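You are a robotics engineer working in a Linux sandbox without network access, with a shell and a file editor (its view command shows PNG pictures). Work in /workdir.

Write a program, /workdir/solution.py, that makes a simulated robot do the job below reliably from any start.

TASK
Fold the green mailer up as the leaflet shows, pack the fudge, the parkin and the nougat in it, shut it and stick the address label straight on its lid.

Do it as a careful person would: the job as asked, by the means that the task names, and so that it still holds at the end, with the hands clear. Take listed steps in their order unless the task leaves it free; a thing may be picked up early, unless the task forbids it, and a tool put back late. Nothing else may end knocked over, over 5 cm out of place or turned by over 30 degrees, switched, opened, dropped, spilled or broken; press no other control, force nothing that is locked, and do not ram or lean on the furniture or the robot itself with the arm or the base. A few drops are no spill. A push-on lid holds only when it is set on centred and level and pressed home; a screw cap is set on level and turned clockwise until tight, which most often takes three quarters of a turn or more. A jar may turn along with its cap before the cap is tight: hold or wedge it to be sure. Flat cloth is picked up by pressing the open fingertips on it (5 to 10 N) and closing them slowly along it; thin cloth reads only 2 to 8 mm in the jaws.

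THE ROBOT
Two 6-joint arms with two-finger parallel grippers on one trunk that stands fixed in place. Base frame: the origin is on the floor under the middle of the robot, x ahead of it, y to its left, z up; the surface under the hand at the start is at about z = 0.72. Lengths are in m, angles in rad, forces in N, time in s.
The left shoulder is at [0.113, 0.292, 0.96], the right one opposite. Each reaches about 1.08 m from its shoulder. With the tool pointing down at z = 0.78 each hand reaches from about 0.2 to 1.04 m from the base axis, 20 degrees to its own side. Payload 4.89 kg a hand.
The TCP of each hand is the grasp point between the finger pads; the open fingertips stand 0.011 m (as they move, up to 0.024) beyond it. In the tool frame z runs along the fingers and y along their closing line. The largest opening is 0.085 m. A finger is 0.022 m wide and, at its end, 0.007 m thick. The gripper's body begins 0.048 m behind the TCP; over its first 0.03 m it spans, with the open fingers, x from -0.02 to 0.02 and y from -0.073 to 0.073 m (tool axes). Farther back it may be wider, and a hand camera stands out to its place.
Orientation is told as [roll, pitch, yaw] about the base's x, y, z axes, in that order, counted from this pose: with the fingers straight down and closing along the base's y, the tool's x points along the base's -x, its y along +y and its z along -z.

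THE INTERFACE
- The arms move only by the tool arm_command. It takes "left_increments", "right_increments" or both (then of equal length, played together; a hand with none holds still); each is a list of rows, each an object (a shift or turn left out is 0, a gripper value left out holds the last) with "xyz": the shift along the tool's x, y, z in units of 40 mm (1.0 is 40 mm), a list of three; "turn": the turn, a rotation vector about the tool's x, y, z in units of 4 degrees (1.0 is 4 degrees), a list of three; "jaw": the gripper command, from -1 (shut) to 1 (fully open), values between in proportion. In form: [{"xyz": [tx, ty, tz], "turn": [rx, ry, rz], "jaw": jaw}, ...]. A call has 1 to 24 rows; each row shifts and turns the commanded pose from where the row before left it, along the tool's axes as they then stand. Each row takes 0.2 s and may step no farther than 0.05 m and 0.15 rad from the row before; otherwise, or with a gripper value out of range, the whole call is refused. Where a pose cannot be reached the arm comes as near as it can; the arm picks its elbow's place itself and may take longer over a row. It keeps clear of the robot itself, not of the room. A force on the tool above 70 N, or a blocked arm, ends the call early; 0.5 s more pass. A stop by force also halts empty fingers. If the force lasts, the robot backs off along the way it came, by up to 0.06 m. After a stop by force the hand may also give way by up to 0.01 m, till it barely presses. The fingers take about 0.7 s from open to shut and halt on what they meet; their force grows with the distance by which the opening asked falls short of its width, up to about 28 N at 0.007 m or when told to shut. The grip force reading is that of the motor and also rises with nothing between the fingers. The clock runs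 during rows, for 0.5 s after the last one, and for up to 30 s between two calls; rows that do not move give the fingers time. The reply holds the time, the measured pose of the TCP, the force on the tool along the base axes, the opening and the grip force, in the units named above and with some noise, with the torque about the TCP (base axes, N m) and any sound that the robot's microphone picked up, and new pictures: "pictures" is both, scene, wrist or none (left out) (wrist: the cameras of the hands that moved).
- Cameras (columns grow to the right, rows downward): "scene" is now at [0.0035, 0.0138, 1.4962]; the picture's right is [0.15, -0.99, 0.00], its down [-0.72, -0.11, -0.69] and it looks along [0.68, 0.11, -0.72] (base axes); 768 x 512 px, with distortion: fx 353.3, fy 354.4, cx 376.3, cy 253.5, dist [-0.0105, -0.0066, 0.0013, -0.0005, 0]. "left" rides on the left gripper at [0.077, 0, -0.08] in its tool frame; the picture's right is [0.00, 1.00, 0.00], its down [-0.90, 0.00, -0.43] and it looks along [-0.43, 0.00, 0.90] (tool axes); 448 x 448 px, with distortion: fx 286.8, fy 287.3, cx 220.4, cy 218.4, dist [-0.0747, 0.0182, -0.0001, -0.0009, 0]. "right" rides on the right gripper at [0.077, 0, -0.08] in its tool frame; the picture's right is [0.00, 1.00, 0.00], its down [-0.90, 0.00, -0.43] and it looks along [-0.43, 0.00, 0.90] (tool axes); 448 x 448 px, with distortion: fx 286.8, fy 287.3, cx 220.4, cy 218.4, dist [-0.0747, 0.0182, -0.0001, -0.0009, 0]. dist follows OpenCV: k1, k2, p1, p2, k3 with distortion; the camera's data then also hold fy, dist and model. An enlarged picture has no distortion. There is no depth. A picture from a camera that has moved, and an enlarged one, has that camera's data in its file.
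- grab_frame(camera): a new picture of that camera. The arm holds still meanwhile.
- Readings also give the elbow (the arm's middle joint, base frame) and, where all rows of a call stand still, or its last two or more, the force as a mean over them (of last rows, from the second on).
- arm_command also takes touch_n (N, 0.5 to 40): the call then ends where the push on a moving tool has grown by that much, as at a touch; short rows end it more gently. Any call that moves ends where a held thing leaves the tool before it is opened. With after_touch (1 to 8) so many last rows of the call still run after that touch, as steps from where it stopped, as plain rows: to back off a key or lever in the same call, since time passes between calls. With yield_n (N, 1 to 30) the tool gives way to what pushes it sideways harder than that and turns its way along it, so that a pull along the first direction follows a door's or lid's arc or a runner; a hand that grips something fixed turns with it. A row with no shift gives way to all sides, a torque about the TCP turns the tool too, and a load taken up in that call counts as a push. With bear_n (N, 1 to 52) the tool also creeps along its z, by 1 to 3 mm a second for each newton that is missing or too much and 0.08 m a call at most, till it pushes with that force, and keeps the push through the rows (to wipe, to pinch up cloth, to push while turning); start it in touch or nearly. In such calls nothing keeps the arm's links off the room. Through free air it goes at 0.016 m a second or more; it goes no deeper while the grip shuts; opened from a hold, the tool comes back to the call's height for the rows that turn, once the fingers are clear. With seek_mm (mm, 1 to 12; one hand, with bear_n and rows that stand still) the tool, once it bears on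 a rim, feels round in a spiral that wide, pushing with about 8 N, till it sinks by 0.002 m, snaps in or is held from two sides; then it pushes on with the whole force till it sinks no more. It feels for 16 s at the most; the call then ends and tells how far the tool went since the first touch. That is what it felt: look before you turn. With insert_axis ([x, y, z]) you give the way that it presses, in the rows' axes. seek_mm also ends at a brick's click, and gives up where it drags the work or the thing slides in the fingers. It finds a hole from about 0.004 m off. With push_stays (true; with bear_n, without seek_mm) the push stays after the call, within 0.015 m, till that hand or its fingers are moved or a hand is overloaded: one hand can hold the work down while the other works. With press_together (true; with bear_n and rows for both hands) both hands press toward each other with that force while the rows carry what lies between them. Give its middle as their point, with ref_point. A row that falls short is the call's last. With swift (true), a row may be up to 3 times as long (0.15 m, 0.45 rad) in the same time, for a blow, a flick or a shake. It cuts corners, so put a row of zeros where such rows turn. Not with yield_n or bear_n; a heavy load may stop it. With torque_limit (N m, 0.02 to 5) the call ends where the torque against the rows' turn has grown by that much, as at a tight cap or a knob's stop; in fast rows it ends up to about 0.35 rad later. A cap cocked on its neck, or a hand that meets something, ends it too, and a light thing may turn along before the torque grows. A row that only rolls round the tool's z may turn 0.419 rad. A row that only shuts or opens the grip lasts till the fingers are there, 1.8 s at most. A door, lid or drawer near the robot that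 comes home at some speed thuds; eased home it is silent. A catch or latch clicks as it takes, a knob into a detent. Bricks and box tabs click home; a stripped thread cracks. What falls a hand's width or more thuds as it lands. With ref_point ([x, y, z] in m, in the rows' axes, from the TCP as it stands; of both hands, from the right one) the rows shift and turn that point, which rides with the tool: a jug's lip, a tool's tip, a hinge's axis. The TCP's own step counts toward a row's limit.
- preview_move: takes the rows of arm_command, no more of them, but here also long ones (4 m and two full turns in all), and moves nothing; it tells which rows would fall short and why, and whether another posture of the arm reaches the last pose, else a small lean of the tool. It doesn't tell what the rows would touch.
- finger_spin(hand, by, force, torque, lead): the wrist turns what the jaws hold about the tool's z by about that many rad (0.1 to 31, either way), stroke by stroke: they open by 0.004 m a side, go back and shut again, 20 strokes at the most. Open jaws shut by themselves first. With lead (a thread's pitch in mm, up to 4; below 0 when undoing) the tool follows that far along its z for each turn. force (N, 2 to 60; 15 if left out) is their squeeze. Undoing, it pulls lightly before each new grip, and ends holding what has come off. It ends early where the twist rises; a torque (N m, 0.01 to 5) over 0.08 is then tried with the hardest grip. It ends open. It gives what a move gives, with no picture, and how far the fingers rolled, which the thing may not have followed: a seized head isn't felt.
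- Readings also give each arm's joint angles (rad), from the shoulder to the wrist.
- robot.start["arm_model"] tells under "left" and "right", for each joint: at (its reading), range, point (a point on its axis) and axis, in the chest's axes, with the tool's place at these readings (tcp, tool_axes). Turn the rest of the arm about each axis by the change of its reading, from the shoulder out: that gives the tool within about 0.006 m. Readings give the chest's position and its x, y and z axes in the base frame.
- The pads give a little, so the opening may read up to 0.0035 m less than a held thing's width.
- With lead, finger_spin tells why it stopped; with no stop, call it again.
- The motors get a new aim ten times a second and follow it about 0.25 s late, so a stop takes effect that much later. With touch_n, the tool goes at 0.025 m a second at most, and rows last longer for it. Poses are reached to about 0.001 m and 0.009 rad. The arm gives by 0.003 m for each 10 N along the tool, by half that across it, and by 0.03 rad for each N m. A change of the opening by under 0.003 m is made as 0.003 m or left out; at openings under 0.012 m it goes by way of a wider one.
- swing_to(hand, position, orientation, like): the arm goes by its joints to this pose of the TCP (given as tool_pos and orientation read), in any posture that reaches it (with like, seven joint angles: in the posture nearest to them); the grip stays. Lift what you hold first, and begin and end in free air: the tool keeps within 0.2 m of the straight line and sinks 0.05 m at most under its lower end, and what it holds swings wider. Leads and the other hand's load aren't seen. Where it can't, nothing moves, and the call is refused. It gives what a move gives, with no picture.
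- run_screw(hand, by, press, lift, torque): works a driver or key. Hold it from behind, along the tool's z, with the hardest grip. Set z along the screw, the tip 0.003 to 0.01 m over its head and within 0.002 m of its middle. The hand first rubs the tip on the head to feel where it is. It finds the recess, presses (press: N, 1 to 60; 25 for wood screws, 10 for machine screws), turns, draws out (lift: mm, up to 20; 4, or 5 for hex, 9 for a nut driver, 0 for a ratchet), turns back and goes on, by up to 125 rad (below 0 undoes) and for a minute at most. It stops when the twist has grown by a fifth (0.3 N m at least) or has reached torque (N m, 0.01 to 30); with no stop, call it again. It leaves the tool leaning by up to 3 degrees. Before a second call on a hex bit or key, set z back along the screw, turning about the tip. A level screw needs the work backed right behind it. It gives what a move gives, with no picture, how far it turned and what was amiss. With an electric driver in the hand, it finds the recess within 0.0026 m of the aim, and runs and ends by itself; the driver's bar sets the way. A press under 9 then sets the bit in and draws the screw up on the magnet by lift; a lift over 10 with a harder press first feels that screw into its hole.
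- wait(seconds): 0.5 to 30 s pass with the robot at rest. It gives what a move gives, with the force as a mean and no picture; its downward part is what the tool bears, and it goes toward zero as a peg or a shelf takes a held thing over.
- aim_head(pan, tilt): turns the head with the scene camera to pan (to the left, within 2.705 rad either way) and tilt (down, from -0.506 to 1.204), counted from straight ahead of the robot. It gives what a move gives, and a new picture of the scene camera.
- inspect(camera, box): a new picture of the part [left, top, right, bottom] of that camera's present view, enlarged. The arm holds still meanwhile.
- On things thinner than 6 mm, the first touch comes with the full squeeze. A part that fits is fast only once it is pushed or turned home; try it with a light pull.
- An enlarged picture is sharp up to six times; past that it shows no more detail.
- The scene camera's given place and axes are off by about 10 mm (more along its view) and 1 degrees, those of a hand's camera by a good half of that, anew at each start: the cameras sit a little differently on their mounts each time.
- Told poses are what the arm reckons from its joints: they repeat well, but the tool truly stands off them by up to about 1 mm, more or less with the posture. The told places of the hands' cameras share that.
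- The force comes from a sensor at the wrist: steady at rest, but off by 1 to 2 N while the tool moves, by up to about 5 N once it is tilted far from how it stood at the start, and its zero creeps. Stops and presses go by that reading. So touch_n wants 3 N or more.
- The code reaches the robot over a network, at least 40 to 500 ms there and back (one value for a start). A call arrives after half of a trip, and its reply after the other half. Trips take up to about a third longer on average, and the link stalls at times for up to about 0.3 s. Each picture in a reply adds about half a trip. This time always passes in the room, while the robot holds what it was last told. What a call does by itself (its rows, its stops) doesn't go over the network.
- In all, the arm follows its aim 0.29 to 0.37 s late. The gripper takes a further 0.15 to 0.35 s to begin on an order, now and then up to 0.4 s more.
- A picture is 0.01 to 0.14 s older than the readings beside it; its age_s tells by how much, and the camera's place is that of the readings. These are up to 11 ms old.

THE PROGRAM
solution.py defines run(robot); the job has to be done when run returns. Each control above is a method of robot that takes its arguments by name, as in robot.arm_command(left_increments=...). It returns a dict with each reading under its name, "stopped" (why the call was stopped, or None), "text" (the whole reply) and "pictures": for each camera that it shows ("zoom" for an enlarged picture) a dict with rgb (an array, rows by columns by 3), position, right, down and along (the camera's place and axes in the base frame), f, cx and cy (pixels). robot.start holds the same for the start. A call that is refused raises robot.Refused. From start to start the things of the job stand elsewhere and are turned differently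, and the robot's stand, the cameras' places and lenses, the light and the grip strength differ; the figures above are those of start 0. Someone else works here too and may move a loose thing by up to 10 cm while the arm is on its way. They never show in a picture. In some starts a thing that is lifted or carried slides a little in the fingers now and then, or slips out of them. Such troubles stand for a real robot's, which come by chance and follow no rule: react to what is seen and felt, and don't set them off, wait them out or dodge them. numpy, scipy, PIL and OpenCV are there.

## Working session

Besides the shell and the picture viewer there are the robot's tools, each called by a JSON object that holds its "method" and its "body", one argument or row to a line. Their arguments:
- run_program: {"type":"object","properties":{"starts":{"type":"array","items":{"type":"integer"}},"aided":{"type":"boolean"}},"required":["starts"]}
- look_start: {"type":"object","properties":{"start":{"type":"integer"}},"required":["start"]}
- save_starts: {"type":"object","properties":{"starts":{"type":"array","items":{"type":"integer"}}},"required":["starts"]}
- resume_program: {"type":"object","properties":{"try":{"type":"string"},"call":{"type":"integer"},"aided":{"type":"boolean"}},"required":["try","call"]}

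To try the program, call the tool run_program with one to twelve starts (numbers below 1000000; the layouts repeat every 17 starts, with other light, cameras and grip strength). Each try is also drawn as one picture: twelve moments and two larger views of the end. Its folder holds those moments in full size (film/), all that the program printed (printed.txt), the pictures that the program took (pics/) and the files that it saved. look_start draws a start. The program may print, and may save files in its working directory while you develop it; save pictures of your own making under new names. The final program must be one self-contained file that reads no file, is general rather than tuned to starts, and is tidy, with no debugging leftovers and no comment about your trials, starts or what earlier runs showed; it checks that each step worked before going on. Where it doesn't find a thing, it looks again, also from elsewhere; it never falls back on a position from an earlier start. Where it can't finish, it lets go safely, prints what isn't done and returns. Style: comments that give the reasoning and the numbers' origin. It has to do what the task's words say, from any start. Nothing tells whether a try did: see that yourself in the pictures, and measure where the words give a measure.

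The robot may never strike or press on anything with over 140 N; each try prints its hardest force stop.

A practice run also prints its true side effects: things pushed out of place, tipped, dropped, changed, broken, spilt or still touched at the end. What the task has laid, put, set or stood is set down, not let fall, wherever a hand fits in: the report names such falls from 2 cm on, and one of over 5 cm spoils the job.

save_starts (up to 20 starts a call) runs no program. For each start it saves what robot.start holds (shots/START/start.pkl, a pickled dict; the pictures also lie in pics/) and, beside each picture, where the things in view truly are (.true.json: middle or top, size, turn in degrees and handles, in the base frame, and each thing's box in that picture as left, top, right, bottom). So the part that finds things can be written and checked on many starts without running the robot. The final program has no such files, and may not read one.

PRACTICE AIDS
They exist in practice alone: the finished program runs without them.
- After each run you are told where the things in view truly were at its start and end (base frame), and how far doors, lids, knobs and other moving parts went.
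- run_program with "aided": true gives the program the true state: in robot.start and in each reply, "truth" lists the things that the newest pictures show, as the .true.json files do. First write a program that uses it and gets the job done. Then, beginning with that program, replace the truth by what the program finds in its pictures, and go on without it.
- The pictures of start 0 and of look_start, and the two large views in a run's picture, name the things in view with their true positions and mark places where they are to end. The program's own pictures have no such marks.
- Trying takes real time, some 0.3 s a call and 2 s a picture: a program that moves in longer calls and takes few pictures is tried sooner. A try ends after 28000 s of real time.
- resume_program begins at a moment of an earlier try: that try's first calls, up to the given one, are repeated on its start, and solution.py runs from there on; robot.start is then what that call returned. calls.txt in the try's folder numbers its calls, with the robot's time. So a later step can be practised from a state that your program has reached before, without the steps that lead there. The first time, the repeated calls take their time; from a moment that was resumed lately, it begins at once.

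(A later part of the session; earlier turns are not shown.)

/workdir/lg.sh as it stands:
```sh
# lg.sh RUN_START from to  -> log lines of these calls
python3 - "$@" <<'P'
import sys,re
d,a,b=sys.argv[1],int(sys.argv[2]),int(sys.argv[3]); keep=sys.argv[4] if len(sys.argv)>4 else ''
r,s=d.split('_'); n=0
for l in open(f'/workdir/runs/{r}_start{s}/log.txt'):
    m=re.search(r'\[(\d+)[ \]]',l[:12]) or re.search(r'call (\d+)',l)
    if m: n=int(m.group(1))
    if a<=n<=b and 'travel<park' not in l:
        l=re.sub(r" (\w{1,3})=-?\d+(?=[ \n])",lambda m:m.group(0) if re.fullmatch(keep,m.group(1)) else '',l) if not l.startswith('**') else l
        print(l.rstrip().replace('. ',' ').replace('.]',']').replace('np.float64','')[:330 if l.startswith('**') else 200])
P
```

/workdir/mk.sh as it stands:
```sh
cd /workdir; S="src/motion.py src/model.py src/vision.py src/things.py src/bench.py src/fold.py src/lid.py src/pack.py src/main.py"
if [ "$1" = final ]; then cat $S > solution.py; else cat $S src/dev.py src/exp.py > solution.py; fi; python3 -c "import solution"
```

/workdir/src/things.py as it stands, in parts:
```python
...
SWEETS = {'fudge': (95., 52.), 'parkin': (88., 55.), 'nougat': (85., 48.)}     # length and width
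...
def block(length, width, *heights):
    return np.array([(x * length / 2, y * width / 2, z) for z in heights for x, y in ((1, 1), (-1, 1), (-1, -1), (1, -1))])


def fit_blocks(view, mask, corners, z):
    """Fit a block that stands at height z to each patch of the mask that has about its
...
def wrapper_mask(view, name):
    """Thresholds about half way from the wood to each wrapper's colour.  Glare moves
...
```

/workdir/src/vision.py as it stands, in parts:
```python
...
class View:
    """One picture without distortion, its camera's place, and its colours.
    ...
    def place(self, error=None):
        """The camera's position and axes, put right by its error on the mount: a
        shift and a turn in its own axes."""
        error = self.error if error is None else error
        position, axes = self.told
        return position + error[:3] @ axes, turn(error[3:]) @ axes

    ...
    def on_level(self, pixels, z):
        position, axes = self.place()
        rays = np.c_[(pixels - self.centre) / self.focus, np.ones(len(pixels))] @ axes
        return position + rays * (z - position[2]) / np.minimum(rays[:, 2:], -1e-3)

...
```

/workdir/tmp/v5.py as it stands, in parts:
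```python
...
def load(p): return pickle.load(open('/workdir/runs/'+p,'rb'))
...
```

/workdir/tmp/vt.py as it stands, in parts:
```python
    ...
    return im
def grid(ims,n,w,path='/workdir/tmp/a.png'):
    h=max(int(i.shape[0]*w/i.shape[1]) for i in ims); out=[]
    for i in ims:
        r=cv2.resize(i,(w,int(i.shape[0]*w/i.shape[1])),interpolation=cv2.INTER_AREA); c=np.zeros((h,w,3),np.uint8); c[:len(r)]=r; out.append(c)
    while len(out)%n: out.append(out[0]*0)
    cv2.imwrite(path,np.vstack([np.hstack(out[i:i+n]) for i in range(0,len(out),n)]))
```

```bash
cd /workdir; ls runs/051_start23 | head -30; sh lg.sh 051_23 60 100 'bw|l|tf' | cut -c1-220
```

```text
calls.txt
film
film.png
log.txt
pics
printed.txt
snaps
solution.py
stage_01_call15.pkl
stage_02_call45.pkl
stage_03_call65.pkl
[60 148s] drag<square_up |l [-74.5 245.7 33.5] e=[ 0.9 -0.6 1.6] F=[ 0.9 -0.7 -0.2] o=2.7 box=[-41 191 2],-149.2,0
[61 151s] drag<square_up |l [-20.4 217.6 33.4] e=[ 0.8 -0.4 1.5] F=[ 0.6 0.4 -0.3] o=2.7 box=[ 13 163 2],-149.2,0
[62 153s] jaws<drag<square_up |l [-20.6 217.3 38.9] e=[ 0.7 -0.8 1.5] F=[ 0.4 0.1 -0.3] o=60.4 box=[ 12 162 2],-149.2,0
** [62] drag:
** [64] see: (np.float32(0.87), (('[481.7 120.5 720 ] -90.3', 'true-found [-0.7 -0.5  2 ] 0.3 tilt 0'), {'f': 83}, ''))
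===== 3 the back wall (call 65, 160s)
[66 164s] travel<onto_mailer<pin |l [-148.2 -20.8 102.1] e=[0.8 1.2 2.1] F=[-0.2 1.5 -0.5] o=0.0 box=[ 1 -1 2],0.3,0
** [67] check: ('[481.7 120.3 720 ] -90.2', 'true-found [-0.7 -0.3  2 ] 0.2 tilt 0')
[68 169s] come_down<onto_mailer<pin |l [-148.4 -20.6 21.2] e=[0.8 1.4 2.3] F=[-0.6 1.6 -0.5] o=0.0 box=[ 0 -1 2],0.2,0
** [68] come_down:
[69 172s] feel<press<pin STOP |l [-148.6 -20.2 9.1] e=[ 0.6 1.8 -0 ] F=[-0.1 1.1 0.5] o=0.0 box=[-1 -1 2],0.2,0
[70 173s] press<pin<raise_back |l [-148.6 -20.3 8.3] e=[ 0.3 1.6 14 ] F=[ 4.5 -6.5 48.3] o=0.0 box=[-1 -1 2],0.2,0
[71 174s] hold_down<press<pin |l [-148.7 -20.3 8.3] e=[ 0.2 1.6 14 ] F=[ 4.8 -6.1 48.3] o=0.0 box=[-1 -1 2],0.2,0
** [72] check: ('[481.6 120.5 720 ] -90.3', 'true-found [-0.6  0.5  2 ] 0.3 tilt 0')
[73 181s] travel<pry<take_up |r [ 15.5 332.7 37.8] e=[-0.4 -1 0.9] F=[ 0.3 -0.2 -0.4] o=56.8 box=[-1 -1 2],0.3,0
   [74]> right hand out of reach, approached as far as the arm can: row 1 (row 1: joint 3 at its end (1 is at the shoulder); short by 0.028 m and 0.105 rad)
[74 182s] travel<pry<take_up STOP |r [ 10 336.8 35.1] e=[0 0 0] F=[ 1.3 0.3 -0.6] o=56.8 box=[-1 -1 2],0.3,0
[75 187s] feel<pry<take_up |r [ 9.9 336.7 5.2] e=[-0.1 -0.1 1.1] F=[ 0.4 -0.7 -0.6] o=56.8 box=[-1 -1 2],0.3,0
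!! Missed: the fingers did not find the table
!! pry: Missed the fingers did not find the table
[76 188s] insist<let_up<withdraw |l [-148.6 -20.9 27.8] e=[ 0.4 0.9 -0.3] F=[0.1 1.3 0 ] o=0.0 box=[-1 -1 2],0.3,0
[77 190s] insist<let_up<withdraw |r [ 9.4 337.2 24.3] e=[-0.3 -0 0 ] F=[ 0.7 -0.6 -1.1] o=56.8 box=[-1 -1 2],0.3,0
** [80] see: (np.float32(0.87), (('[481.6 121.3 720 ] -90.4', 'true-found [-0.6 -0.3  2 ] 0.4 tilt 0'), {'f': 84, 'b': 1, 'l': -1}, ''))
[81 203s] travel<onto_mailer<pin |l [-148.5 -21.7 100 ] e=[0.4 0.4 0 ] F=[-0.4 1 -0.2] o=0.0 box=[ 0 -1 2],0.4,0
** [82] check: ('[481.6 121.1 720 ] -90.4', 'true-found [-0.6 -0.1  2 ] 0.4 tilt 0')
[83 208s] come_down<onto_mailer<pin |l [-148.8 -21.4 18.9] e=[0.4 0.5 0 ] F=[-0.1 1.2 0.4] o=0.0 box=[ 0 -1 2],0.4,0
** [83] come_down:
[84 210s] feel<press<pin STOP |l [-148.9 -21.5 9.2] e=[ 0.3 0.4 -0 ] F=[0.2 0.7 0.5] o=0.0 box=[ 0 -1 2],0.4,0
[85 212s] press<pin<raise_back |l [-148.8 -21.6 8.5] e=[ 0 0.3 14 ] F=[ 4.8 -6.3 49.9] o=0.0 box=[ 0 -1 2],0.4,0
[86 213s] hold_down<press<pin |l [-148.8 -21.5 8.5] e=[ 0 0.3 14 ] F=[ 5 -6 50] o=0.0 box=[ 0 -1 2],0.4,0
** [87] check: ('[481.5 121.2 720 ] -90.4', 'true-found [-0.5 -0.2  2 ] 0.4 tilt 0')
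[88 221s] travel<pry<take_up |r [ 15.7 332.4 35 ] e=[-0.2 -1.5 -1.7] F=[ 1.3 0.1 -0.6] o=56.4 box=[ 0 -0 2],0.4,0
   [89]> right hand out of reach, approached as far as the arm can: row 1 (row 1: joint 3 at its end (1 is at the shoulder); short by 0.027 m and 0.105 rad)
[89 222s] travel<pry<take_up STOP |r [ 9.5 336.2 31.5] e=[0 0 0] F=[ 0.8 -0.4 -0.8] o=56.4 box=[ 0 -0 2],0.4,0
[90 226s] feel<pry<take_up STOP |r [ 9.9 336 2.8] e=[ 0.4 -0.2 -0 ] F=[0.2 0.5 0.7] o=56.4 box=[ 0 -0 2],0.4,0
[91 228s] pry<take_up<raise_back |r [ 9.8 335.7 2.9] e=[ 0.3 -0.5 -0.1] F=[ 0.7 0.2 -0.7] o=56.4 box=[ 0 -0 2],0.4,0
[92 230s] feel<pry<take_up |r [ 9.4 331.6 2.5] e=[-0.1 -0.1 -0.5] F=[ 0.6 0.7 -0.5] o=56.4 box=[ 0 -0 2],0.4,0
!! Missed: the fingers did not find the card's edge
!! pry: Missed the fingers did not find the card's edge
[93 232s] insist<let_up<withdraw |l [-148.6 -21.2 27.9] e=[ 0.4 0.7 -0.3] F=[-0 1.6 -0.8] o=0.0 box=[-1 1 2],-0.6,0
[94 234s] insist<let_up<withdraw |r [ 9.2 331.8 23.2] e=[ 0.4 -0.3 0.7] F=[ 0.6 0.3 -0.9] o=56.4 box=[-1 1 2],-0.6,0
** [97] see: (np.float32(0.87), (('[482.1 122  720 ] -90.5', 'true-found [-0.1 -0   2 ] -0.5 tilt 0'), {'f': 83, 'b': 1, 'l': -1}, ''))
[98 247s] travel<onto_mailer<pin |l [-148.4 -22.9 99.7] e=[ 0.7 -0.9 -0.3] F=[-0 1.1 0 ] o=0.0 box=[ 0 -0 2],-0.5,0
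** [99] check: ('[482.1 121.9 720 ] -90.5', 'true-found [-0.1  0.1  2 ] -0.5 tilt 0')
[100 252s] come_down<onto_mailer<pin |l [-148.7 -21.8 19 ] e=[0.5 0.1 0.1] F=[-0.3 1.6 0 ] o=0.0 box=[-0 -0 2],-0.5,0
** [100] come_down:
```

```bash
cd /workdir; sh lg.sh 051_22 0 100 'xx' | cut -c1-200 | grep -v '^\[' 
```

```text
===== 0 finding the mailer (call 0, 0s)
** [14] calibrate: (('[ 823.7 -104.1  720 ] 99.7', 'true-found [-1.7 -0.9  1 ] 0.3 tilt 0'), {'scene': array([-12.34, -10.87,  -1.99,   0.12,   0.31,  -0.09]), 'left': array([-1.91, -5.82, -4.2 , -0.0
===== 1 the front wall (call 15, 33s)
** [16] workplace: [480   0 720] -90.0
** [19] find_sweet: ('fudge', 'scene', ('[542.3 131.6 720 ] 91.2', 'true-found [-2.3 -1.6  8 ] -0.2 tilt 0'))
** [21] find_sweet: ('parkin', 'scene', ('[802.7 267.7 720 ] 142.2', 'true-found [-1.7 -0.7  8 ] -1.2 tilt 0'))
** [23] find_sweet: ('nougat', 'scene', ('[654  204.4 720 ] 41.8', 'true-found [-2  -1.4  8 ] 0.2 tilt 0'))
** [26] find_sweet: ('fudge', 'left', ('[541.7 131.3 720 ] 91.8', 'true-found [-1.7 -1.3  8 ] -0.8 tilt 0'))
** [28] come_down:
** [30] pick:
** [32] carry:
** [33] carry:
** [38] see: (np.float32(0.85), (('[ 823.6 -104   720 ] 99.7', 'true-found [-1.6 -1   1 ] 0.3 tilt 0'), {}, ''))
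** [41] find_sweet: ('fudge', 'scene', ('[541.6 333.2 720 ] 91.1', 'true-found [-1.6 -1.2  8 ] -0.1 tilt 0'))
** [43] find_sweet: ('parkin', 'scene', ('[802.7 267.7 720 ] -37.8', 'true-found [-1.7 -0.7  8 ] -1.2 tilt 0'))
** [45] find_sweet: ('nougat', 'scene', ('[654  204.3 720 ] 41.7', 'true-found [-2  -1.3  8 ] 0.3 tilt 0'))
** [48] find_sweet: ('fudge', 'left', ('[541.1 331.8 720 ] 91.6', 'true-found [-1.1  0.2  8 ] -0.6 tilt 0'))
** [50] come_down:
** [52] pick:
** [53] carry:
** [54] carry:
** [59] see: (np.float32(0.85), (('[ 823.6 -104.1  720 ] 99.7', 'true-found [-1.6 -0.9  1 ] 0.3 tilt 0'), {}, ''))
** [62] find_sweet: ('fudge', 'scene', ('[681.5 351.1 720 ] 91.2', 'true-found [-1.5 -1.1  8 ] 0.8 tilt 0'))
** [64] find_sweet: ('parkin', 'scene', ('[802.7 267.8 720 ] 142.2', 'true-found [-1.7 -0.8  8 ] -1.2 tilt 0'))
** [66] find_sweet: ('nougat', 'scene', ('[653.9 204.4 720 ] 41.9', 'true-found [-1.9 -1.4  8 ] 0.1 tilt 0'))
** [69] find_sweet: ('nougat', 'left', ('[653.1 203.8 720 ] 42.1', 'true-found [-1.1 -0.8  8 ] -0.1 tilt 0'))
** [71] come_down:
** [73] pick:
** [74] carry:
** [75] carry:
** [80] see: (np.float32(0.85), (('[ 823.5 -104.1  720 ] 99.7', 'true-found [-1.5 -0.9  1 ] 0.3 tilt 0'), {}, ''))
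** [83] find_sweet: ('fudge', 'scene', ('[681.4 351.2 720 ] 91.3', 'true-found [-1.4 -1.2  8 ] 0.7 tilt 0'))
** [85] find_sweet: ('parkin', 'scene', ('[802.7 267.8 720 ] 142.2', 'true-found [-1.7 -0.8  8 ] -1.2 tilt 0'))
** [87] find_sweet: ('nougat', 'scene', ('[561  330.8 720 ] 41.7', 'true-found [-2  -1.8  8 ] 0.3 tilt 0'))
** [90] find_sweet: ('nougat', 'left', ('[560.5 330.7 720 ] 41.9', 'true-found [-1.5 -1.7  8 ] 0.1 tilt 0'))
** [92] come_down:
** [94] pick:
** [95] carry:
** [96] carry:
```

```bash
cd /workdir; sh lg.sh 051_22 96 200 'xx' | cut -c1-200 | grep -v '^\[' | tail -20; ls runs/051_start22/snaps | tail -12
cat > tmp/sn.py <<'E'
# sn.py RUN_START n w call call ... -> tmp/a.png
import sys,glob,pickle,cv2,numpy as np
r,s=sys.argv[1].split('_'); n,w=int(sys.argv[2]),int(sys.argv[3]); ims=[]
for c in sys.argv[4:]:
    for p in sorted(glob.glob(f'/workdir/runs/{r}_start{s}/snaps/{int(c):03d}_*')):
        d=pickle.load(open(p,'rb')); im=d['pic']['rgb'][:,:,::-1].copy()
        im=cv2.resize(im,(w,int(im.shape[0]*w/im.shape[1])),interpolation=cv2.INTER_AREA if w<im.shape[1] else cv2.INTER_CUBIC)
        cv2.putText(im,p.split('/')[-1][:-4][:40],(3,14),0,.45,(0,0,255),1); ims.append(im)
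h=max(i.shape[0] for i in ims); ims=[np.vstack([i,np.zeros((h-len(i),w,3),np.uint8)]) for i in ims]
while len(ims)%n: ims.append(ims[0]*0)
cv2.imwrite('/workdir/tmp/a.png',np.vstack([np.hstack(ims[i:i+n]) for i in range(0,len(ims),n)]))
E
```

```text
** [104] find_sweet: ('fudge', 'scene', ('[681.4 351.1 720 ] 91.3', 'true-found [-1.4 -1.1  8 ] 0.7 tilt 0'))
** [106] find_sweet: ('parkin', 'scene', ('[802.7 267.7 720 ] 142.2', 'true-found [-1.7 -0.7  8 ] -1.2 tilt 0'))
** [108] find_sweet: ('nougat', 'scene', (None, None))
** [112] find_sweet: ('nougat', 'scene', (None, None))
===== FAILED ^^^^^^^^^^^^^^^^^^^^^^^^^^^^
                 'the front wall does not stay up', front=82)
                 ^^^^^^^^^^^^^^^^^^^^^^^^^^^^^^^^^^^^^^^^^^^^
  File "solution.py", line 964, in achieve
    step()
    ~~~~^^
  File "solution.py", line 1616, in <lambda>
    self.achieve(lambda: (self.make_room(), self.raise_front()), lambda: self.folds['front'] > 72,
                          ~~~~~~~~~~~~~~^^
  File "solution.py", line 1599, in make_room
    sweets = {name: self.find_sweet(name) for name in SWEETS}
                    ~~~~~~~~~~~~~~~^^^^^^
  File "solution.py", line 1414, in find_sweet
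    raise Failed(f'the {name} is not to be seen')
<run_path>.Failed: the nougat is not to be seen

090_grab-pick-move_aside_left.pkl
101_zoom-picture-see_scene.pkl
102_grab-make_room-front_wall_scene.pkl
103_grab-overviews-find_sweet_scene.pkl
104_zoom-find_sweet-make_room_scene.pkl
105_grab-overviews-find_sweet_scene.pkl
106_zoom-find_sweet-make_room_scene.pkl
107_grab-overviews-find_sweet_scene.pkl
108_zoom-find_sweet-make_room_scene.pkl
110_grab-look_down-overviews_left.pkl
112_zoom-find_sweet-make_room_scene.pkl
114_grab-look_down-overviews_right.pkl
```

```bash
cd /workdir; python3 tmp/sn.py 051_22 2 640 107 108 110 112
```

```text
(no output)
```

View /workdir/tmp/a.png

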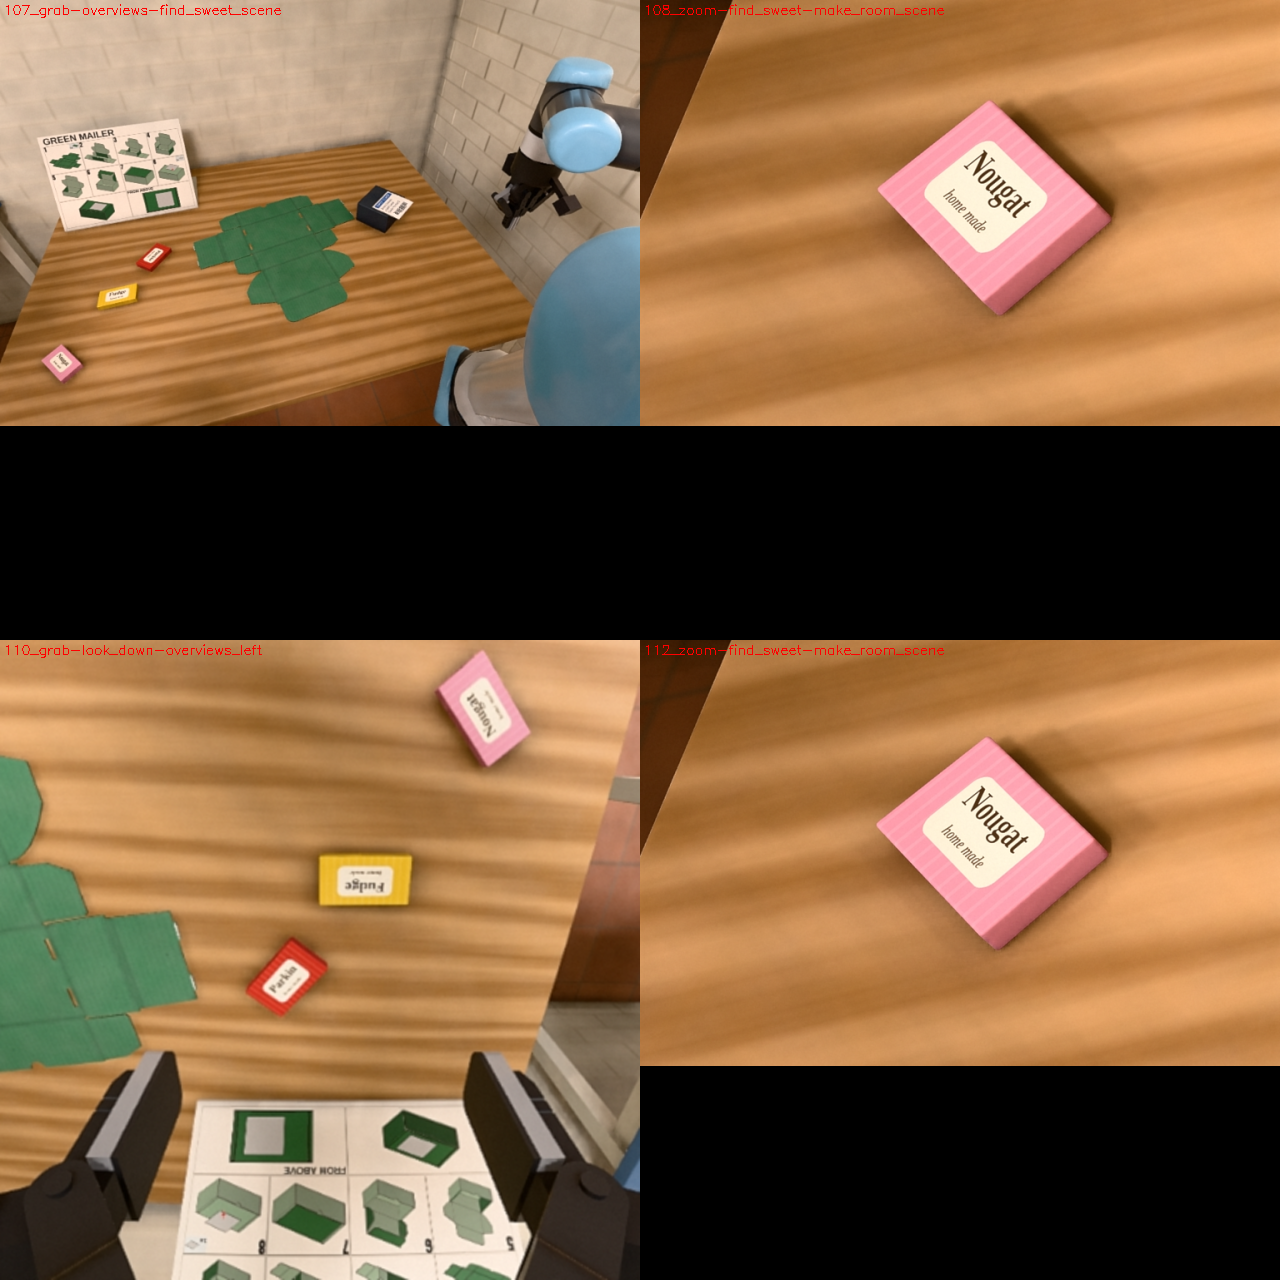

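```bash
cd /workdir; sh mk.sh final; cat > tmp/s1.py <<'E'
from vt import *
import glob,solution
def load(p):
    d=pickle.load(open(p,'rb')); return d,View(d['pic'],d['camera'],d['errors'][d['camera']],d['wood'])
if __name__=='__main__':
  for p in glob.glob('/workdir/runs/051_start22/snaps/108*')+glob.glob('/workdir/runs/051_start22/snaps/110*'):
    d,v=load(p); m=wrapper_mask(v,'nougat')
    count, labels, stats, centres = cv2.connectedComponentsWithStats(m.astype(np.uint8))
    for n in range(1,count):
        mid=v.on_level(centres[n][None],728)[0]; sc=v.focus/np.linalg.norm(mid-v.place()[0]); print(stats[n],np.hypot(*stats[n,2:4])/sc/85)
    print(list(fit_blocks(v,m,block(*SWEETS['nougat'],0,16),720)))
E
cd tmp; python3 s1.py; cd ..;  sh lg.sh 051_18 250 330 'xx' | cut -c1-180 | head -70
```

```text
[  285   121   280   258 25797] 2.061138281467619
[]
[ 309    0   69   85 2084] 2.0421171901416235
[]
[250 554s] insist<let_up<withdraw |l [-198.9 -19.8 55.9] e=[ 1.1 0.2 -0.2] F=[-0.2 -0.6 -1.1] o=64.3 box=[ 11 -43 1],21.4,0
[251 555s] insist<let_up<withdraw |r [525.3 -91.3 319.3] e=[ 0.3 -0 0.3] F=[-1.1 1 -0.4] o=0.0 box=[ 11 -43 1],21.4,0
** [253] see: (np.float32(0.82), (('[443.7  -5.4 720 ] -67.4', 'true-found [-0.7  0.4  1 ] -0.6 tilt 0'), {'f': 90, 'b': 89, 'l': 2, 'lfe': 90, 'lbe': 90, 'rfe': 90, 'rbe': 90, 'ro
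** [255] find_sweet: ('fudge', 'scene', ('[474.7 205.6 720 ] 181.0', 'true-found [-0.7  0.4  8 ] -0.0 tilt 0'))
[256 562s] travel<pick<pack |l [-187.2 98.9 140.8] e=[-0 0.2 0.8] F=[-0.2 0.1 -0.3] o=85.2 box=[-1 -1 1],-0.6,0
** [257] find_sweet: ('fudge', 'left', ('[475.8 205.2 720 ] 180.7', 'true-found [-1.8  0.8  8 ] 0.3 tilt 0'))
[258 564s] pick<pack |l [-186.6 99.3 48.2] e=[-0 -0.3 0.9] F=[-0.3 0.4 -0.3] o=70.3 box=[-0 -2 1],-0.6,0
[259 566s] come_down<pick<pack |l [-186.4 99.6 8 ] e=[0.1 0.1 0.7] F=[ 0.3 -0.6 -0.4] o=70.3 box=[-0 -2 1],0.4,0
** [259] come_down:
[260 568s] jaws<pick<pack |l [-186.4 99.7 3.8] e=[0.1 0.1 1 ] F=[ 0.6 -0.2 -0.5] o=50.9 box=[-0 -2 1],0.4,0
[261 569s] pick<pack |l [-186.2 100.3 15.2] e=[0.4 0.7 0.4] F=[-0.5 -0.6 -1.3] o=50.9 box=[-0 -2 1],0.4,0
** [261] pick:
[262 572s] carry<pack |l [-200 -19.8 95 ] e=[0.1 0.2 1.5] F=[ 0.1 -0.5 -1.8] o=50.9 box=[ 3 -42 1],23.4,0
** [262] carry:
[263 573s] carry<pack |l [-200.2 -19.8 91.6] e=[-0.1 0.2 0.9] F=[ 0.1 -0.6 -1.4] o=50.9 box=[ 3 -42 1],23.4,0
** [263] carry:
!! Missed: the mailer has been moved
!! check: Missed the mailer has been moved
[265 575s] carry<set_down<follow_box |l [-200.6 -19.5 12.4] e=[-0.6 0.5 0.7] F=[ 0.2 -0.4 -0.7] o=50.9 box=[ 4 -42 1],23.4,0
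** [265] carry:
[266 578s] feel<set_down<follow_box STOP |l [-200.2 -19.3 3.3] e=[-0.2 0.7 -0 ] F=[ 0.1 0.3 -0.8] o=50.9 box=[ 4 -42 1],23.4,0
   [267]> heard: thud
[267 579s] jaws<set_down<follow_box |l [-200.2 -19.3 6.2] e=[-0.2 0.7 -0 ] F=[-0.3 -0.1 -0.3] o=64.3 box=[ 4 -42 1],23.4,0
[268 580s] set_down<follow_box<pack |l [-200.4 -19.5 36.6] e=[-0.4 0.5 0.4] F=[-0.4 0.3 -0.7] o=64.3
[269 581s] insist<let_up<withdraw |l [-200.3 -19.4 56.9] e=[-0.2 0.6 0.3] F=[ 0.1 -0.3 -0.9] o=64.3
[270 582s] insist<let_up<withdraw |r [ 457.8 -238 320.5] e=[-0 -0.1 0.4] F=[-0.2 1.2 -0.4] o=0.0
** [272] see: (np.float32(0.78), (('[408.3 -24.6 720 ] -43.9', 'true-found [-2.3 -0.4  1 ] -0.1 tilt 0'), {'f': 89, 'b': 90, 'l': 2, 'lfe': 90, 'lbe': 90, 'rfe': 90, 'rbe': 90, 'ro
[274 588s] travel<look_down<overviews |l [-52.4 401.3 339.9] e=[-1.6 -0.2 -0.1] F=[-0.3 -0.3 -0.3] o=85.2
[277 594s] travel<look_down<overviews |r [363.1 -31 340.8] e=[-1.9 -0 0.8] F=[ 0.2 0.9 -0.5] o=85.2 box=[-1 -2 1],-0.1,0
===== FAILED Traceback (most recent call last):
  File "solution.py", line 1767, in run
    log(f'===== {k} {name} (call {g.n}, {g.reading["t"]:.0f}s)'); step()
                                                                  ~~~~^^
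  File "solution.py", line 1472, in pack
    self.pick(name, self.find_sweet(name))
                    ~~~~~~~~~~~~~~~^^^^^^
  File "solution.py", line 1414, in find_sweet
    raise Failed(f'the {name} is not to be seen')
<run_path>.Failed: the fudge is not to be seen
```

```bash
cd /workdir; for s in 17 18 27 30; do echo == $s; awk '/^\[|^   \[/{match($0,/[0-9]+/); n=substr($0,RSTART,RLENGTH)} /^!! Missed|held thing|thud|out of reach|=====/{print n": "substr($0,1,150)}' runs/051_start$s/log.txt | grep -v 'click' | uniq | tail -n +7| head -60; done
```

```text
== 17
124: ===== 6 the right side (call 126, 330s)
171: ===== 7 the left side (call 173, 433s)
211: ===== 8 packing the fudge (call 213, 517s)
233: ===== 9 packing the parkin (call 234, 552s)
255: ===== 10 packing the nougat (call 256, 591s)
278: ===== 11 the left wing (call 279, 630s)
292: ===== 12 the right wing (call 294, 669s)
307: ===== 13 the tuck (call 309, 708s)
326: ===== 14 shutting the lid (call 328, 750s)
336:    [336]> right hand out of reach, approached as far as the arm can: row 15 (row 15: joint 3 at its end (1 is at the shoulder); short by 0.019 m and 0
356: ===== 15 the label (call 360, 814s)
356: !! peel_label: Failed the label is out of reach
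356: ===== FAILED Traceback (most recent call last):
356:     log(f'===== {k} {name} (call {g.n}, {g.reading["t"]:.0f}s)'); step()
356:     raise Failed('the label is out of reach')
356: <run_path>.Failed: the label is out of reach
== 18
125: ===== 6 the right side (call 127, 312s)
157:    [157]> stopped in row 1 (left hand): the held thing left the tool; the commanded pose is now the measured one
177: ===== 7 the left side (call 179, 426s)
201:    [201]> stopped in row 3 (left hand): the held thing left the tool; the commanded pose is now the measured one
204:    [204]> stopped in row 2 (left hand): the held thing left the tool; the commanded pose is now the measured one
219: ===== 8 packing the fudge (call 221, 505s)
230:    [230]> stopped in row 8 (left hand): the held thing left the tool; the commanded pose is now the measured one
230: !! Missed: it slipped from the fingers
244: !! Missed: the mailer has been moved
263: !! Missed: the mailer has been moved
267:    [267]> heard: thud
279: ===== FAILED Traceback (most recent call last):
279:     log(f'===== {k} {name} (call {g.n}, {g.reading["t"]:.0f}s)'); step()
== 27
125: ===== 6 the right side (call 127, 336s)
151:    [151]> stopped in row 2 (left hand): the held thing left the tool; the commanded pose is now the measured one
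152:    [152]> stopped in row 5 (left hand): the held thing left the tool; the commanded pose is now the measured one
162:    [162]> stopped in row 3 (left hand): the held thing left the tool; the commanded pose is now the measured one
190:    [190]> stopped in row 9 (left hand): the held thing left the tool; the commanded pose is now the measured one
196:    [196]> stopped in row 1 (left hand): the held thing left the tool; the commanded pose is now the measured one
231:    [231]> stopped in row 8 (left hand): the held thing left the tool; the commanded pose is now the measured one
296: ===== 7 the left side (call 298, 693s)
338: ===== 8 packing the fudge (call 340, 779s)
346: !! Missed: it had to be drawn nearer
359: ===== FAILED Traceback (most recent call last):
359:     log(f'===== {k} {name} (call {g.n}, {g.reading["t"]:.0f}s)'); step()
== 30
124: ===== 6 the right side (call 126, 317s)
152:    [152]> stopped in row 1 (left hand): the held thing left the tool; the commanded pose is now the measured one
172: ===== 7 the left side (call 174, 441s)
198:    [198]> stopped in row 2 (left hand): the held thing left the tool; the commanded pose is now the measured one
213: ===== 8 packing the fudge (call 215, 524s)
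235: ===== 9 packing the parkin (call 236, 557s)
257: ===== 10 packing the nougat (call 258, 591s)
268:    [268]> stopped in row 14 (left hand): the held thing left the tool; the commanded pose is now the measured one
268: !! Missed: it slipped from the fingers
292: ===== 11 the left wing (call 293, 645s)
306: ===== 12 the right wing (call 308, 682s)
321: ===== 13 the tuck (call 323, 721s)
340: ===== 14 shutting the lid (call 342, 762s)
369: ===== 15 the label (call 371, 821s)
374: !! Missed: it is no longer there
382: !! Missed: it is no longer there
437: ===== FAILED Traceback (most recent call last):
437:     log(f'===== {k} {name} (call {g.n}, {g.reading["t"]:.0f}s)'); step()
```

```bash
cd /workdir; sh lg.sh 051_27 127 205 'fw|bw|r..|row|rwt|riw' | cut -c1-190 | grep -v '^\*\*.*come_down'
```

```text
===== 6 the right side (call 127, 336s)
[128 340s] travel<onto_mailer<pin |l [-45.2 -2.2 100 ] e=[-0.1 -0.1 0 ] F=[ 0.9 -0.1 0.5] o=0.0 bw=70 fw=76 rbe=87 rfe=88 box=[ 1 -0 1],0.2,0
** [129] check: ('[479.9  -2.2 720 ] -90.2', 'true-found [ 0.1 -0.8  1 ] 0.2 tilt 0')
[130 345s] come_down<onto_mailer<pin |l [-45 -0.9 12.3] e=[-0.1 1 -0.3] F=[ 0.3 -0.3 0 ] o=0.0 bw=70 fw=76 rbe=87 rfe=88 box=[1 0 1],0.2,0
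[131 347s] feel<press<pin STOP |l [-45.7 -1.2 4.4] e=[-0.8 0.7 -0 ] F=[0.4 0.1 0.4] o=0.0 bw=70 fw=76 rbe=87 rfe=88 box=[1 0 1],0.2,0
[132 348s] press<pin<pin_base |l [-45.5 -1.2 3.5] e=[-0.5 0.7 11.6] F=[-2.2 -7.3 31 ] o=0.0 bw=70 fw=76 rbe=87 rfe=88 box=[1 0 1],0.2,0
[133 349s] hold_down<press<pin |l [-45.4 -1.2 3.5] e=[-0.4 0.7 11.6] F=[-2.2 -7 30.3] o=0.0 bw=70 fw=76 rbe=87 rfe=88 box=[1 0 1],0.2,0
** [134] check: ('[479.8  -2.1 720 ] -90.0', 'true-found [ 0.2 -0.9  1 ] 0.0 tilt 0')
[135 354s] travel<pry<take_up |r [278.6 -18.9 25.2] e=[-0.2 -0.2 0.2] F=[-0.5 0.9 0.1] o=56.0 bw=70 fw=76 rfe=88 box=[1 0 1],0.0,0
[136 358s] feel<pry<take_up STOP |r [278.7 -19.8 0.1] e=[-0.1 -1.1 -0 ] F=[-0.6 0.4 -0.2] o=56.0 bw=70 fw=76 rfe=88 box=[1 0 1],0.0,0
[137 359s] pry<take_up<fold_side |r [278.7 -19.5 0.1] e=[-0.1 -0.8 -0.1] F=[-0 0.3 1 ] o=56.0 bw=70 fw=76 rfe=88 box=[1 0 1],0.0,0
[138 361s] feel<pry<take_up STOP |r [275 -19.4 0.2] e=[-0 -0.8 -0 ] F=[-0.4 0.2 0.1] o=56.0 bw=70 fw=76 rfe=88 box=[1 0 1],0.0,0
[139 362s] pry<take_up<fold_side |r [271.8 -19.6 0.1] e=[-0.2 -1 -0.1] F=[ 0.4 0.7 -0.2] o=56.0 bw=70 fw=76 rfe=88 box=[1 0 1],0.0,0
[140 364s] feel<pry<take_up STOP |r [268.7 -19.5 0.6] e=[-0 -0.9 0.4] F=[ 1.3 0.3 -0.7] o=56.0 bw=70 fw=76 rfe=88 box=[1 0 1],0.0,0
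[141 365s] pry<take_up<fold_side |r [268.3 -19.3 0.3] e=[ 2.5 -0.7 0.2] F=[ 7.9 0.1 -0.3] o=55.6 bw=70 fw=76 rfe=88 box=[1 0 1],0.0,0
[142 368s] pry<take_up<fold_side |r [265.8 -17.7 12.6] e=[ 1.7 -0.6 0.6] F=[ 4.7 -0.8 -0.3] o=55.6 bw=70 fw=76 rfe=88 riw=6 row=3 rwt=6 box=[1 0 1],0.0,0
[143 370s] pry<take_up<fold_side |r [265.5 -20.2 11.7] e=[ 1.4 -0.6 0.5] F=[5.2 1 0.4] o=55.6 bw=70 fw=76 rfe=88 riw=8 rwt=8 box=[1 0 1],0.0,0
** [143] pry: 11.383113482435038
[144 372s] take_up<fold_side<side_wall |r [259.8 -20.5 9.6] e=[ 0.8 -0.5 0.4] F=[2.1 1.4 0.1] o=56.0 bw=70 fw=76 rfe=88 riw=8 row=4 rwt=8 box=[1 1 1],0.0,0
[145 377s] fold_side<side_wall |r [247.1 -20.8 50.9] e=[ 0.1 -0.7 0.1] F=[-0.4 -0.4 0.2] o=56.0 bw=70 fw=76 rfe=88 riw=3 row=24 rwt=3 box=[2 1 1],0.0,0
[146 378s] insist<let_up<fold_side |l [-44.3 -1.3 22.9] e=[-0.7 0.3 -0.6] F=[ 0.2 -0.3 -0.4] o=0.0 bw=70 fw=76 riw=3 row=24 rwt=3 box=[1 1 1],0.0,0
[147 380s] travel<draw_walls_up<fold_side |l [-102.1 -0.7 86.4] e=[-0 0.3 0.5] F=[-0 0.5 0.5] o=84.8 bw=70 fw=76 riw=2 row=24 rwt=3 box=[-1 1 1],0.0,0
[148 382s] feel<draw_walls_up<fold_side STOP |l [-101.9 0 76.3] e=[ 0.2 1 -0 ] F=[0.2 0.6 0.9] o=85.2 bw=70 fw=76 riw=2 row=23 rwt=3 box=[-1 1 1],0.0,0
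[149 401s] draw_walls_up<fold_side<side_wall |l [-101.3 -0.7 68.3] e=[0.8 0.4 3.3] F=[-0.4 -1.5 8.6] o=52.0 bw=86 fw=92 riw=2 row=23 rwt=3 box=[-1 1 1],0.0,0
[150 403s] hold_down<draw_walls_up<fold_side |l [-101.2 -0.9 68 ] e=[0.9 0.2 2.8] F=[ 1.5 -2.2 12.3] o=53.2 bw=86 fw=92 riw=2 row=23 rwt=3 box=[-1 1 2],0.0,0
   [151]> stopped in row 2 (left hand): the held thing left the tool; the commanded pose is now the measured one
[151 404s] fold_side<side_wall STOP |r [242.1 -20.7 60.4] e=[0 0 0] F=[ 0.2 0.5 -0.6] o=56.0 bw=84 fw=92 riw=2 row=27 rwt=3 box=[-1 1 2],0.0,0
   [152]> stopped in row 5 (left hand): the held thing left the tool; the commanded pose is now the measured one
[152 407s] fold_side<side_wall STOP |r [113.2 -20.3 137.7] e=[0 0 0] F=[ 0.5 -0.2 -0.6] o=56.0 rfe=89 riw=6 row=84 rwt=6 box=[-1 2 2],0.0,0
[153 410s] fold_side<side_wall |r [ 89 -20.7 99.1] e=[ 0.5 -0.6 0.8] F=[-0.9 0.6 1.7] o=82.0 rbe=90 rfe=90 riw=11 row=90 rwt=58 box=[-1 2 1],0.0,0
[154 413s] fold_side<side_wall |r [ 72.3 -20.1 69 ] e=[ 0.1 -0.1 0.5] F=[-0.9 -1.1 1.7] o=82.4 fw=92 rbe=90 rfe=90 riw=13 row=90 rwt=69 box=[-1 2 1],0.0,0
[155 414s] insist<fold_side<side_wall |l [-102 -0.4 68.9] e=[-0 0.6 -3.1] F=[-0.1 -0.1 2.5] o=52.4 fw=92 rbe=90 rfe=90 riw=13 row=90 rwt=69 box=[-1 2 1],0.0,0
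[156 415s] insist<fold_side<side_wall |r [ 71.5 -20.1 57.8] e=[ 0.2 -0.1 4.8] F=[ 0 -3.1 12.8] o=82.0 fw=92 rbe=90 rfe=90 riw=26 row=90 rwt=67 box=[-1 2 1],0.0,0
[157 417s] insist<fold_side<side_wall |r [ 73.4 -20.1 39.2] e=[ 0.5 -0 0.7] F=[-0.9 -0 1.9] o=72.4 fw=91 rbe=90 rfe=90 riw=46 row=90 rwt=69 box=[-1 2 1],0.0,0
[158 418s] insist<fold_side<side_wall |r [ 76.8 -20.4 29.3] e=[-0 -0.3 0.4] F=[-1.7 0.5 1 ] o=60.8 fw=91 rbe=90 rfe=90 riw=62 row=90 rwt=70 box=[-1 2 1],0.0,0
[159 420s] insist<fold_side<side_wall |r [ 81.9 -19.5 23.1] e=[-0.3 0.6 0.7] F=[-2 1.1 0.9] o=46.0 fw=91 rbe=90 rfe=90 riw=76 row=90 rwt=70 box=[-2 3 1],0.0,0
[160 422s] insist<fold_side<side_wall |r [ 90 -19.9 15.9] e=[0.5 0.2 0.3] F=[-0.9 1.1 1.8] o=31.2 fw=91 rbe=89 rfe=90 riw=87 row=89 rwt=74 box=[-1 3 1],0.0,0
[161 424s] insist<fold_side<side_wall |r [ 94.8 -20.4 12.4] e=[ 0.1 -0.3 -0.2] F=[-2.1 -0.2 0.5] o=21.6 fw=91 rbe=90 rfe=90 riw=96 row=89 rwt=75 box=[-1 2 1],0.0,0
   [162]> stopped in row 3 (left hand): the held thing left the tool; the commanded pose is now the measured one
[162 426s] insist<fold_side<side_wall STOP |r [ 98.8 -20.3 12.6] e=[0 0 0] F=[-1.4 0.5 0.1] o=9.2 fw=91 rbe=90 rfe=90 riw=111 row=90 rwt=69 box=[-1 3 2],0.0,0
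[163 427s] insist<fold_side<side_wall |r [ 98.8 -20.4 13.7] e=[-0.7 -0.2 0.3] F=[-0.6 0.6 0.1] o=9.2 fw=91 rbe=90 rfe=90 riw=111 row=90 rwt=69 box=[-1 3 2],0.0,0
[164 428s] insist<fold_side<side_wall |r [ 98.7 -20.3 12.5] e=[-0.7 -0.2 9.1] F=[ 2.8 -4.5 23.4] o=9.2 fw=91 rbe=90 rfe=90 riw=111 row=90 rwt=69 box=[-1 3 1],0.0,0
[165 430s] insist<fold_side<side_wall |r [ 98.7 -20.2 12.4] e=[-0.7 -0.2 12 ] F=[ 3.9 -7.1 31 ] o=9.2 fw=91 rbe=90 rfe=90 riw=111 row=90 rwt=69 box=[-1 3 1],0.0,0
[166 431s] insist<fold_side<side_wall |r [ 98.7 -19.8 10.6] e=[-0.7 0.1 13.2] F=[ 3.2 -8 32.7] o=9.2 fw=91 rbe=90 rfe=90 riw=108 row=90 rwt=73 box=[-1 3 1],0.0,0
[167 432s] insist<fold_side<side_wall |r [ 98.7 -19.6 10.2] e=[-0.6 0.4 2.8] F=[-2.2 -1.7 5.2] o=9.2 fw=91 rbe=90 rfe=90 riw=106 row=90 rwt=74 box=[-1 3 1],0.0,0
[168 434s] insist<fold_side<side_wall |r [ 94.2 -20.2 13 ] e=[-0.4 -0.2 0.4] F=[-0.8 0.3 -0.3] o=21.2 fw=91 rbe=90 rfe=90 riw=107 row=90 rwt=73 box=[-4 2 1],0.0,0
[169 436s] insist<fold_side<side_wall |r [ 89 -19.9 15.6] e=[-0.4 0.1 -0 ] F=[-0.5 0.6 -0.5] o=31.2 fw=91 rbe=90 rfe=90 riw=107 row=90 rwt=73 box=[-4 2 1],0.0,0
[170 437s] insist<fold_side<side_wall |r [ 81.9 -19.7 22.8] e=[-0.2 0.4 0.4] F=[-0 0.1 -0.6] o=46.4 fw=91 rbe=90 rfe=90 riw=107 row=90 rwt=73 box=[-4 2 1],0.0,0
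[171 439s] insist<fold_side<side_wall |r [ 76.3 -19.4 29.2] e=[-0.3 0.7 0.4] F=[-0.7 0.1 -0.3] o=60.4 fw=91 rbe=90 rfe=90 riw=107 row=90 rwt=73 box=[-4 2 1],0.0,0
[172 440s] insist<fold_side<side_wall |r [ 72.5 -20 38.9] e=[-0.4 -0 0.4] F=[-0.9 -0 0 ] o=72.4 fw=91 rbe=90 rfe=90 riw=107 row=90 rwt=73 box=[-4 2 1],0.0,0
[173 442s] insist<fold_side<side_wall |r [ 70.4 -19.3 52.2] e=[-0.7 0.8 0.3] F=[-1.1 -0.3 -0.2] o=79.2 fw=91 rbe=90 rfe=90 riw=107 row=90 rwt=73 box=[-4 2 1],0.0,0
[174 443s] insist<let_up<fold_side |l [-101.9 -0.4 89.7] e=[-0.2 -0.4 -0.3] F=[ 0.7 0 -0.2] o=51.6 fw=91 rbe=90 rfe=90 riw=107 row=90 rwt=73 box=[-4 2 1],0.0,0
** [176] see: (np.float32(0.82), (('[481.2   2.9 720 ] -90.3', 'true-found [0.8 0.1 1 ] 0.3 tilt 0'), {'f': 91, 'b': 82, 'l': 4, 'lfe': 88, 'lbe': 86, 'rfe': 89, 'rbe': 87, 'ro': 88, 'rt': 1
[177 452s] travel<onto_mailer<pin |l [-44.5 -1.8 99.5] e=[ 0.5 0.2 -0.5] F=[ 0.3 -0.2 0.3] o=0.0 bw=84 fw=91 riw=107 rwt=73 box=[-0 1 1],0.3,0
** [178] check: ('[481.2   2.9 720 ] -90.3', 'true-found [0.8 0.1 1 ] 0.3 tilt 0')
[179 457s] come_down<onto_mailer<pin |l [-44.9 -1.2 11.5] e=[ 0.2 0.8 -1.1] F=[0 0 0.4] o=0.0 bw=84 fw=91 riw=107 row=90 box=[-0 1 1],0.3,0
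[180 458s] feel<press<pin STOP |l [-45 -1.3 4.3] e=[ 0.1 0.7 -0 ] F=[ 0.4 -0.1 1 ] o=0.0 bw=84 fw=91 rfe=90 riw=107 row=90 box=[-0 1 1],0.3,0
[181 460s] press<pin<pin_base |l [-44.8 -1.1 3.7] e=[ 0.4 0.8 11.9] F=[-2.4 -7.5 30.9] o=0.0 bw=84 fw=91 rfe=90 riw=107 row=90 box=[-0 1 1],0.3,0
[182 461s] hold_down<press<pin |l [-44.8 -1.1 3.8] e=[ 0.4 0.8 12 ] F=[-2.2 -7.5 30.7] o=0.0 bw=84 fw=91 rfe=90 riw=107 row=90 box=[-0 1 1],0.3,0
** [183] check: ('[481    2.9 720 ] -90.3', 'true-found [ 1  -0.9  1 ] 0.3 tilt 0')
[184 465s] travel<take_up<fold_side |r [149.2 -20.2 138.4] e=[ 0.2 -0.1 0.5] F=[-0.7 -0.1 -0.5] o=56.4 bw=84 fw=91 rfe=90 riw=107 row=90 rwt=73 box=[1 1 1],0.3,0
[185 466s] take_up<fold_side<side_wall |r [119 -20 137.5] e=[ 0 0 -0.4] F=[-0.4 0.2 -0.2] o=56.4 bw=84 fw=91 rfe=90 riw=107 row=90 rwt=73 box=[1 1 1],0.3,0
[186 471s] fold_side<side_wall |r [247.4 -20.3 51 ] e=[ 0.4 -0.3 0.1] F=[-0.7 -0.2 -0.1] o=56.4 bw=84 fw=91 riw=107 row=90 rwt=73 box=[1 2 1],0.3,0
[187 472s] insist<let_up<fold_side |l [-44.7 -1 23.6] e=[ 0.3 0.7 -0.2] F=[ 0.1 -0.3 0 ] o=0.0 bw=84 fw=91 riw=107 rwt=73 box=[1 2 1],0.3,0
[188 474s] travel<draw_walls_up<fold_side |l [-102 -1.4 86.4] e=[ 0 -0.4 0.4] F=[0 0 0.3] o=85.2 bw=84 fw=91 rwt=73 box=[1 2 1],0.3,0
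[189 477s] feel<draw_walls_up<fold_side STOP |l [-101.8 -1.3 73.4] e=[ 0.2 -0.3 -0 ] F=[-0.1 -0.2 0.3] o=85.2 bw=84 fw=91 rwt=73 box=[1 2 1],0.3,0
   [190]> stopped in row 9 (left hand): the held thing left the tool; the commanded pose is now the measured one
[190 480s] draw_walls_up<fold_side<side_wall STOP |l [-101.9 -2.6 69.7] e=[0 0 0] F=[-0.4 -0.1 2.6] o=52.0 bw=84 fw=91 rwt=72 box=[1 5 1],-0.7,0
[191 482s] hold_down<draw_walls_up<fold_side |l [-101.7 -2.3 69.3] e=[ 0.1 0.3 -0.5] F=[-0.3 -1.2 9.7] o=52.8 bw=84 fw=91 rwt=72 box=[1 5 1],-0.7,0
[192 486s] fold_side<side_wall |r [120 -19.9 138.4] e=[-0 0 0.5] F=[-0.8 0.6 -0.3] o=56.4 rfe=90 riw=107 row=90 rwt=72 box=[1 5 1],-0.7,0
[193 488s] fold_side<side_wall |r [ 58.4 -20.3 110.9] e=[ 0 -0.3 0.4] F=[-0.5 0.3 0.2] o=56.4 fw=91 rfe=90 riw=107 row=90 rwt=72 box=[1 5 1],0.3,0
[194 492s] fold_side<side_wall |r [ 88.7 -20.1 99.3] e=[ 0.2 -0.2 0.3] F=[-0.7 0.6 0 ] o=84.0 rbe=90 rfe=90 riw=107 row=90 rwt=72 box=[1 5 1],0.3,0
[195 494s] fold_side<side_wall |r [ 72.5 -20 69.9] e=[-0 -0 0.9] F=[-1.1 -0 -0.1] o=84.0 fw=91 rbe=90 rfe=90 riw=107 row=90 rwt=72 box=[1 5 1],0.3,0
   [196]> stopped in row 1 (left hand): the held thing left the tool; the commanded pose is now the measured one
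[196 496s] insist<fold_side<side_wall STOP |l [-101.6 -2.6 69.6] e=[0 0 0] F=[0.3 0.7 2.1] o=52.0 fw=91 rbe=90 rfe=90 riw=107 row=90 rwt=72 box=[1 5 1],-0.7,0
[197 497s] insist<fold_side<side_wall |l [-101.5 -2.8 71.5] e=[ 0.3 -0.2 -0.5] F=[ 0.3 -0.1 -0.5] o=52.0 fw=91 rbe=90 rfe=90 riw=107 row=90 rwt=72 box=[1 5 1],0.3,0
[198 498s] insist<fold_side<side_wall |r [ 71.4 -20.6 51.5] e=[ 0.3 -0.6 -0.4] F=[-1 0.2 0 ] o=79.2 fw=91 rbe=90 rfe=90 riw=107 row=90 rwt=72 box=[1 5 1],0.3,0
[199 500s] insist<fold_side<side_wall |r [ 73 -20.4 39 ] e=[ 0.1 -0.4 0.6] F=[-0.9 -0 -0.3] o=72.0 fw=91 rbe=90 rfe=90 riw=107 row=90 rwt=72 box=[1 5 1],0.3,0
[200 501s] insist<fold_side<side_wall |r [ 77.1 -19.6 29.1] e=[0.4 0.4 0.4] F=[-0.7 0.7 0.1] o=60.0 fw=91 rbe=90 rfe=90 riw=107 row=90 rwt=72 box=[-1 5 1],-0.7,0
[201 503s] insist<fold_side<side_wall |r [ 82.3 -19.8 22.6] e=[0.1 0.3 0.2] F=[-0.8 0.5 0 ] o=46.0 fw=91 rbe=90 rfe=90 riw=107 row=90 rwt=72 box=[-3 5 1],-0.7,0
[202 505s] insist<fold_side<side_wall |r [ 89.8 -20.1 15.9] e=[ 0.5 -0.1 0.3] F=[-0.4 0.6 0.2] o=31.2 fw=91 rbe=90 rfe=90 riw=107 row=90 rwt=72 box=[-3 5 1],-0.7,0
[203 506s] insist<fold_side<side_wall |r [ 94.4 -20.3 12.7] e=[-0.2 -0.4 0.1] F=[-0.5 0.6 0.1] o=21.2 fw=91 rbe=90 rfe=90 riw=107 row=90 rwt=72 box=[-3 5 1],-0.7,0
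[204 508s] insist<fold_side<side_wall |r [100.1 -20.4 13.4] e=[ 0.6 -0.5 0 ] F=[-0.3 0.7 -0.6] o=9.2 fw=91 rbe=90 rfe=90 riw=108 row=90 rwt=72 box=[-0 4 2],0.3,0
[205 510s] insist<fold_side<side_wall |r [ 99.8 -20 12.3] e=[ 0.3 -0.1 8.9] F=[ 2.4 -5.1 22.8] o=9.2 fw=91 rbe=90 rfe=90 riw=108 row=90 rwt=73 box=[-0 4 1],0.3,0
```

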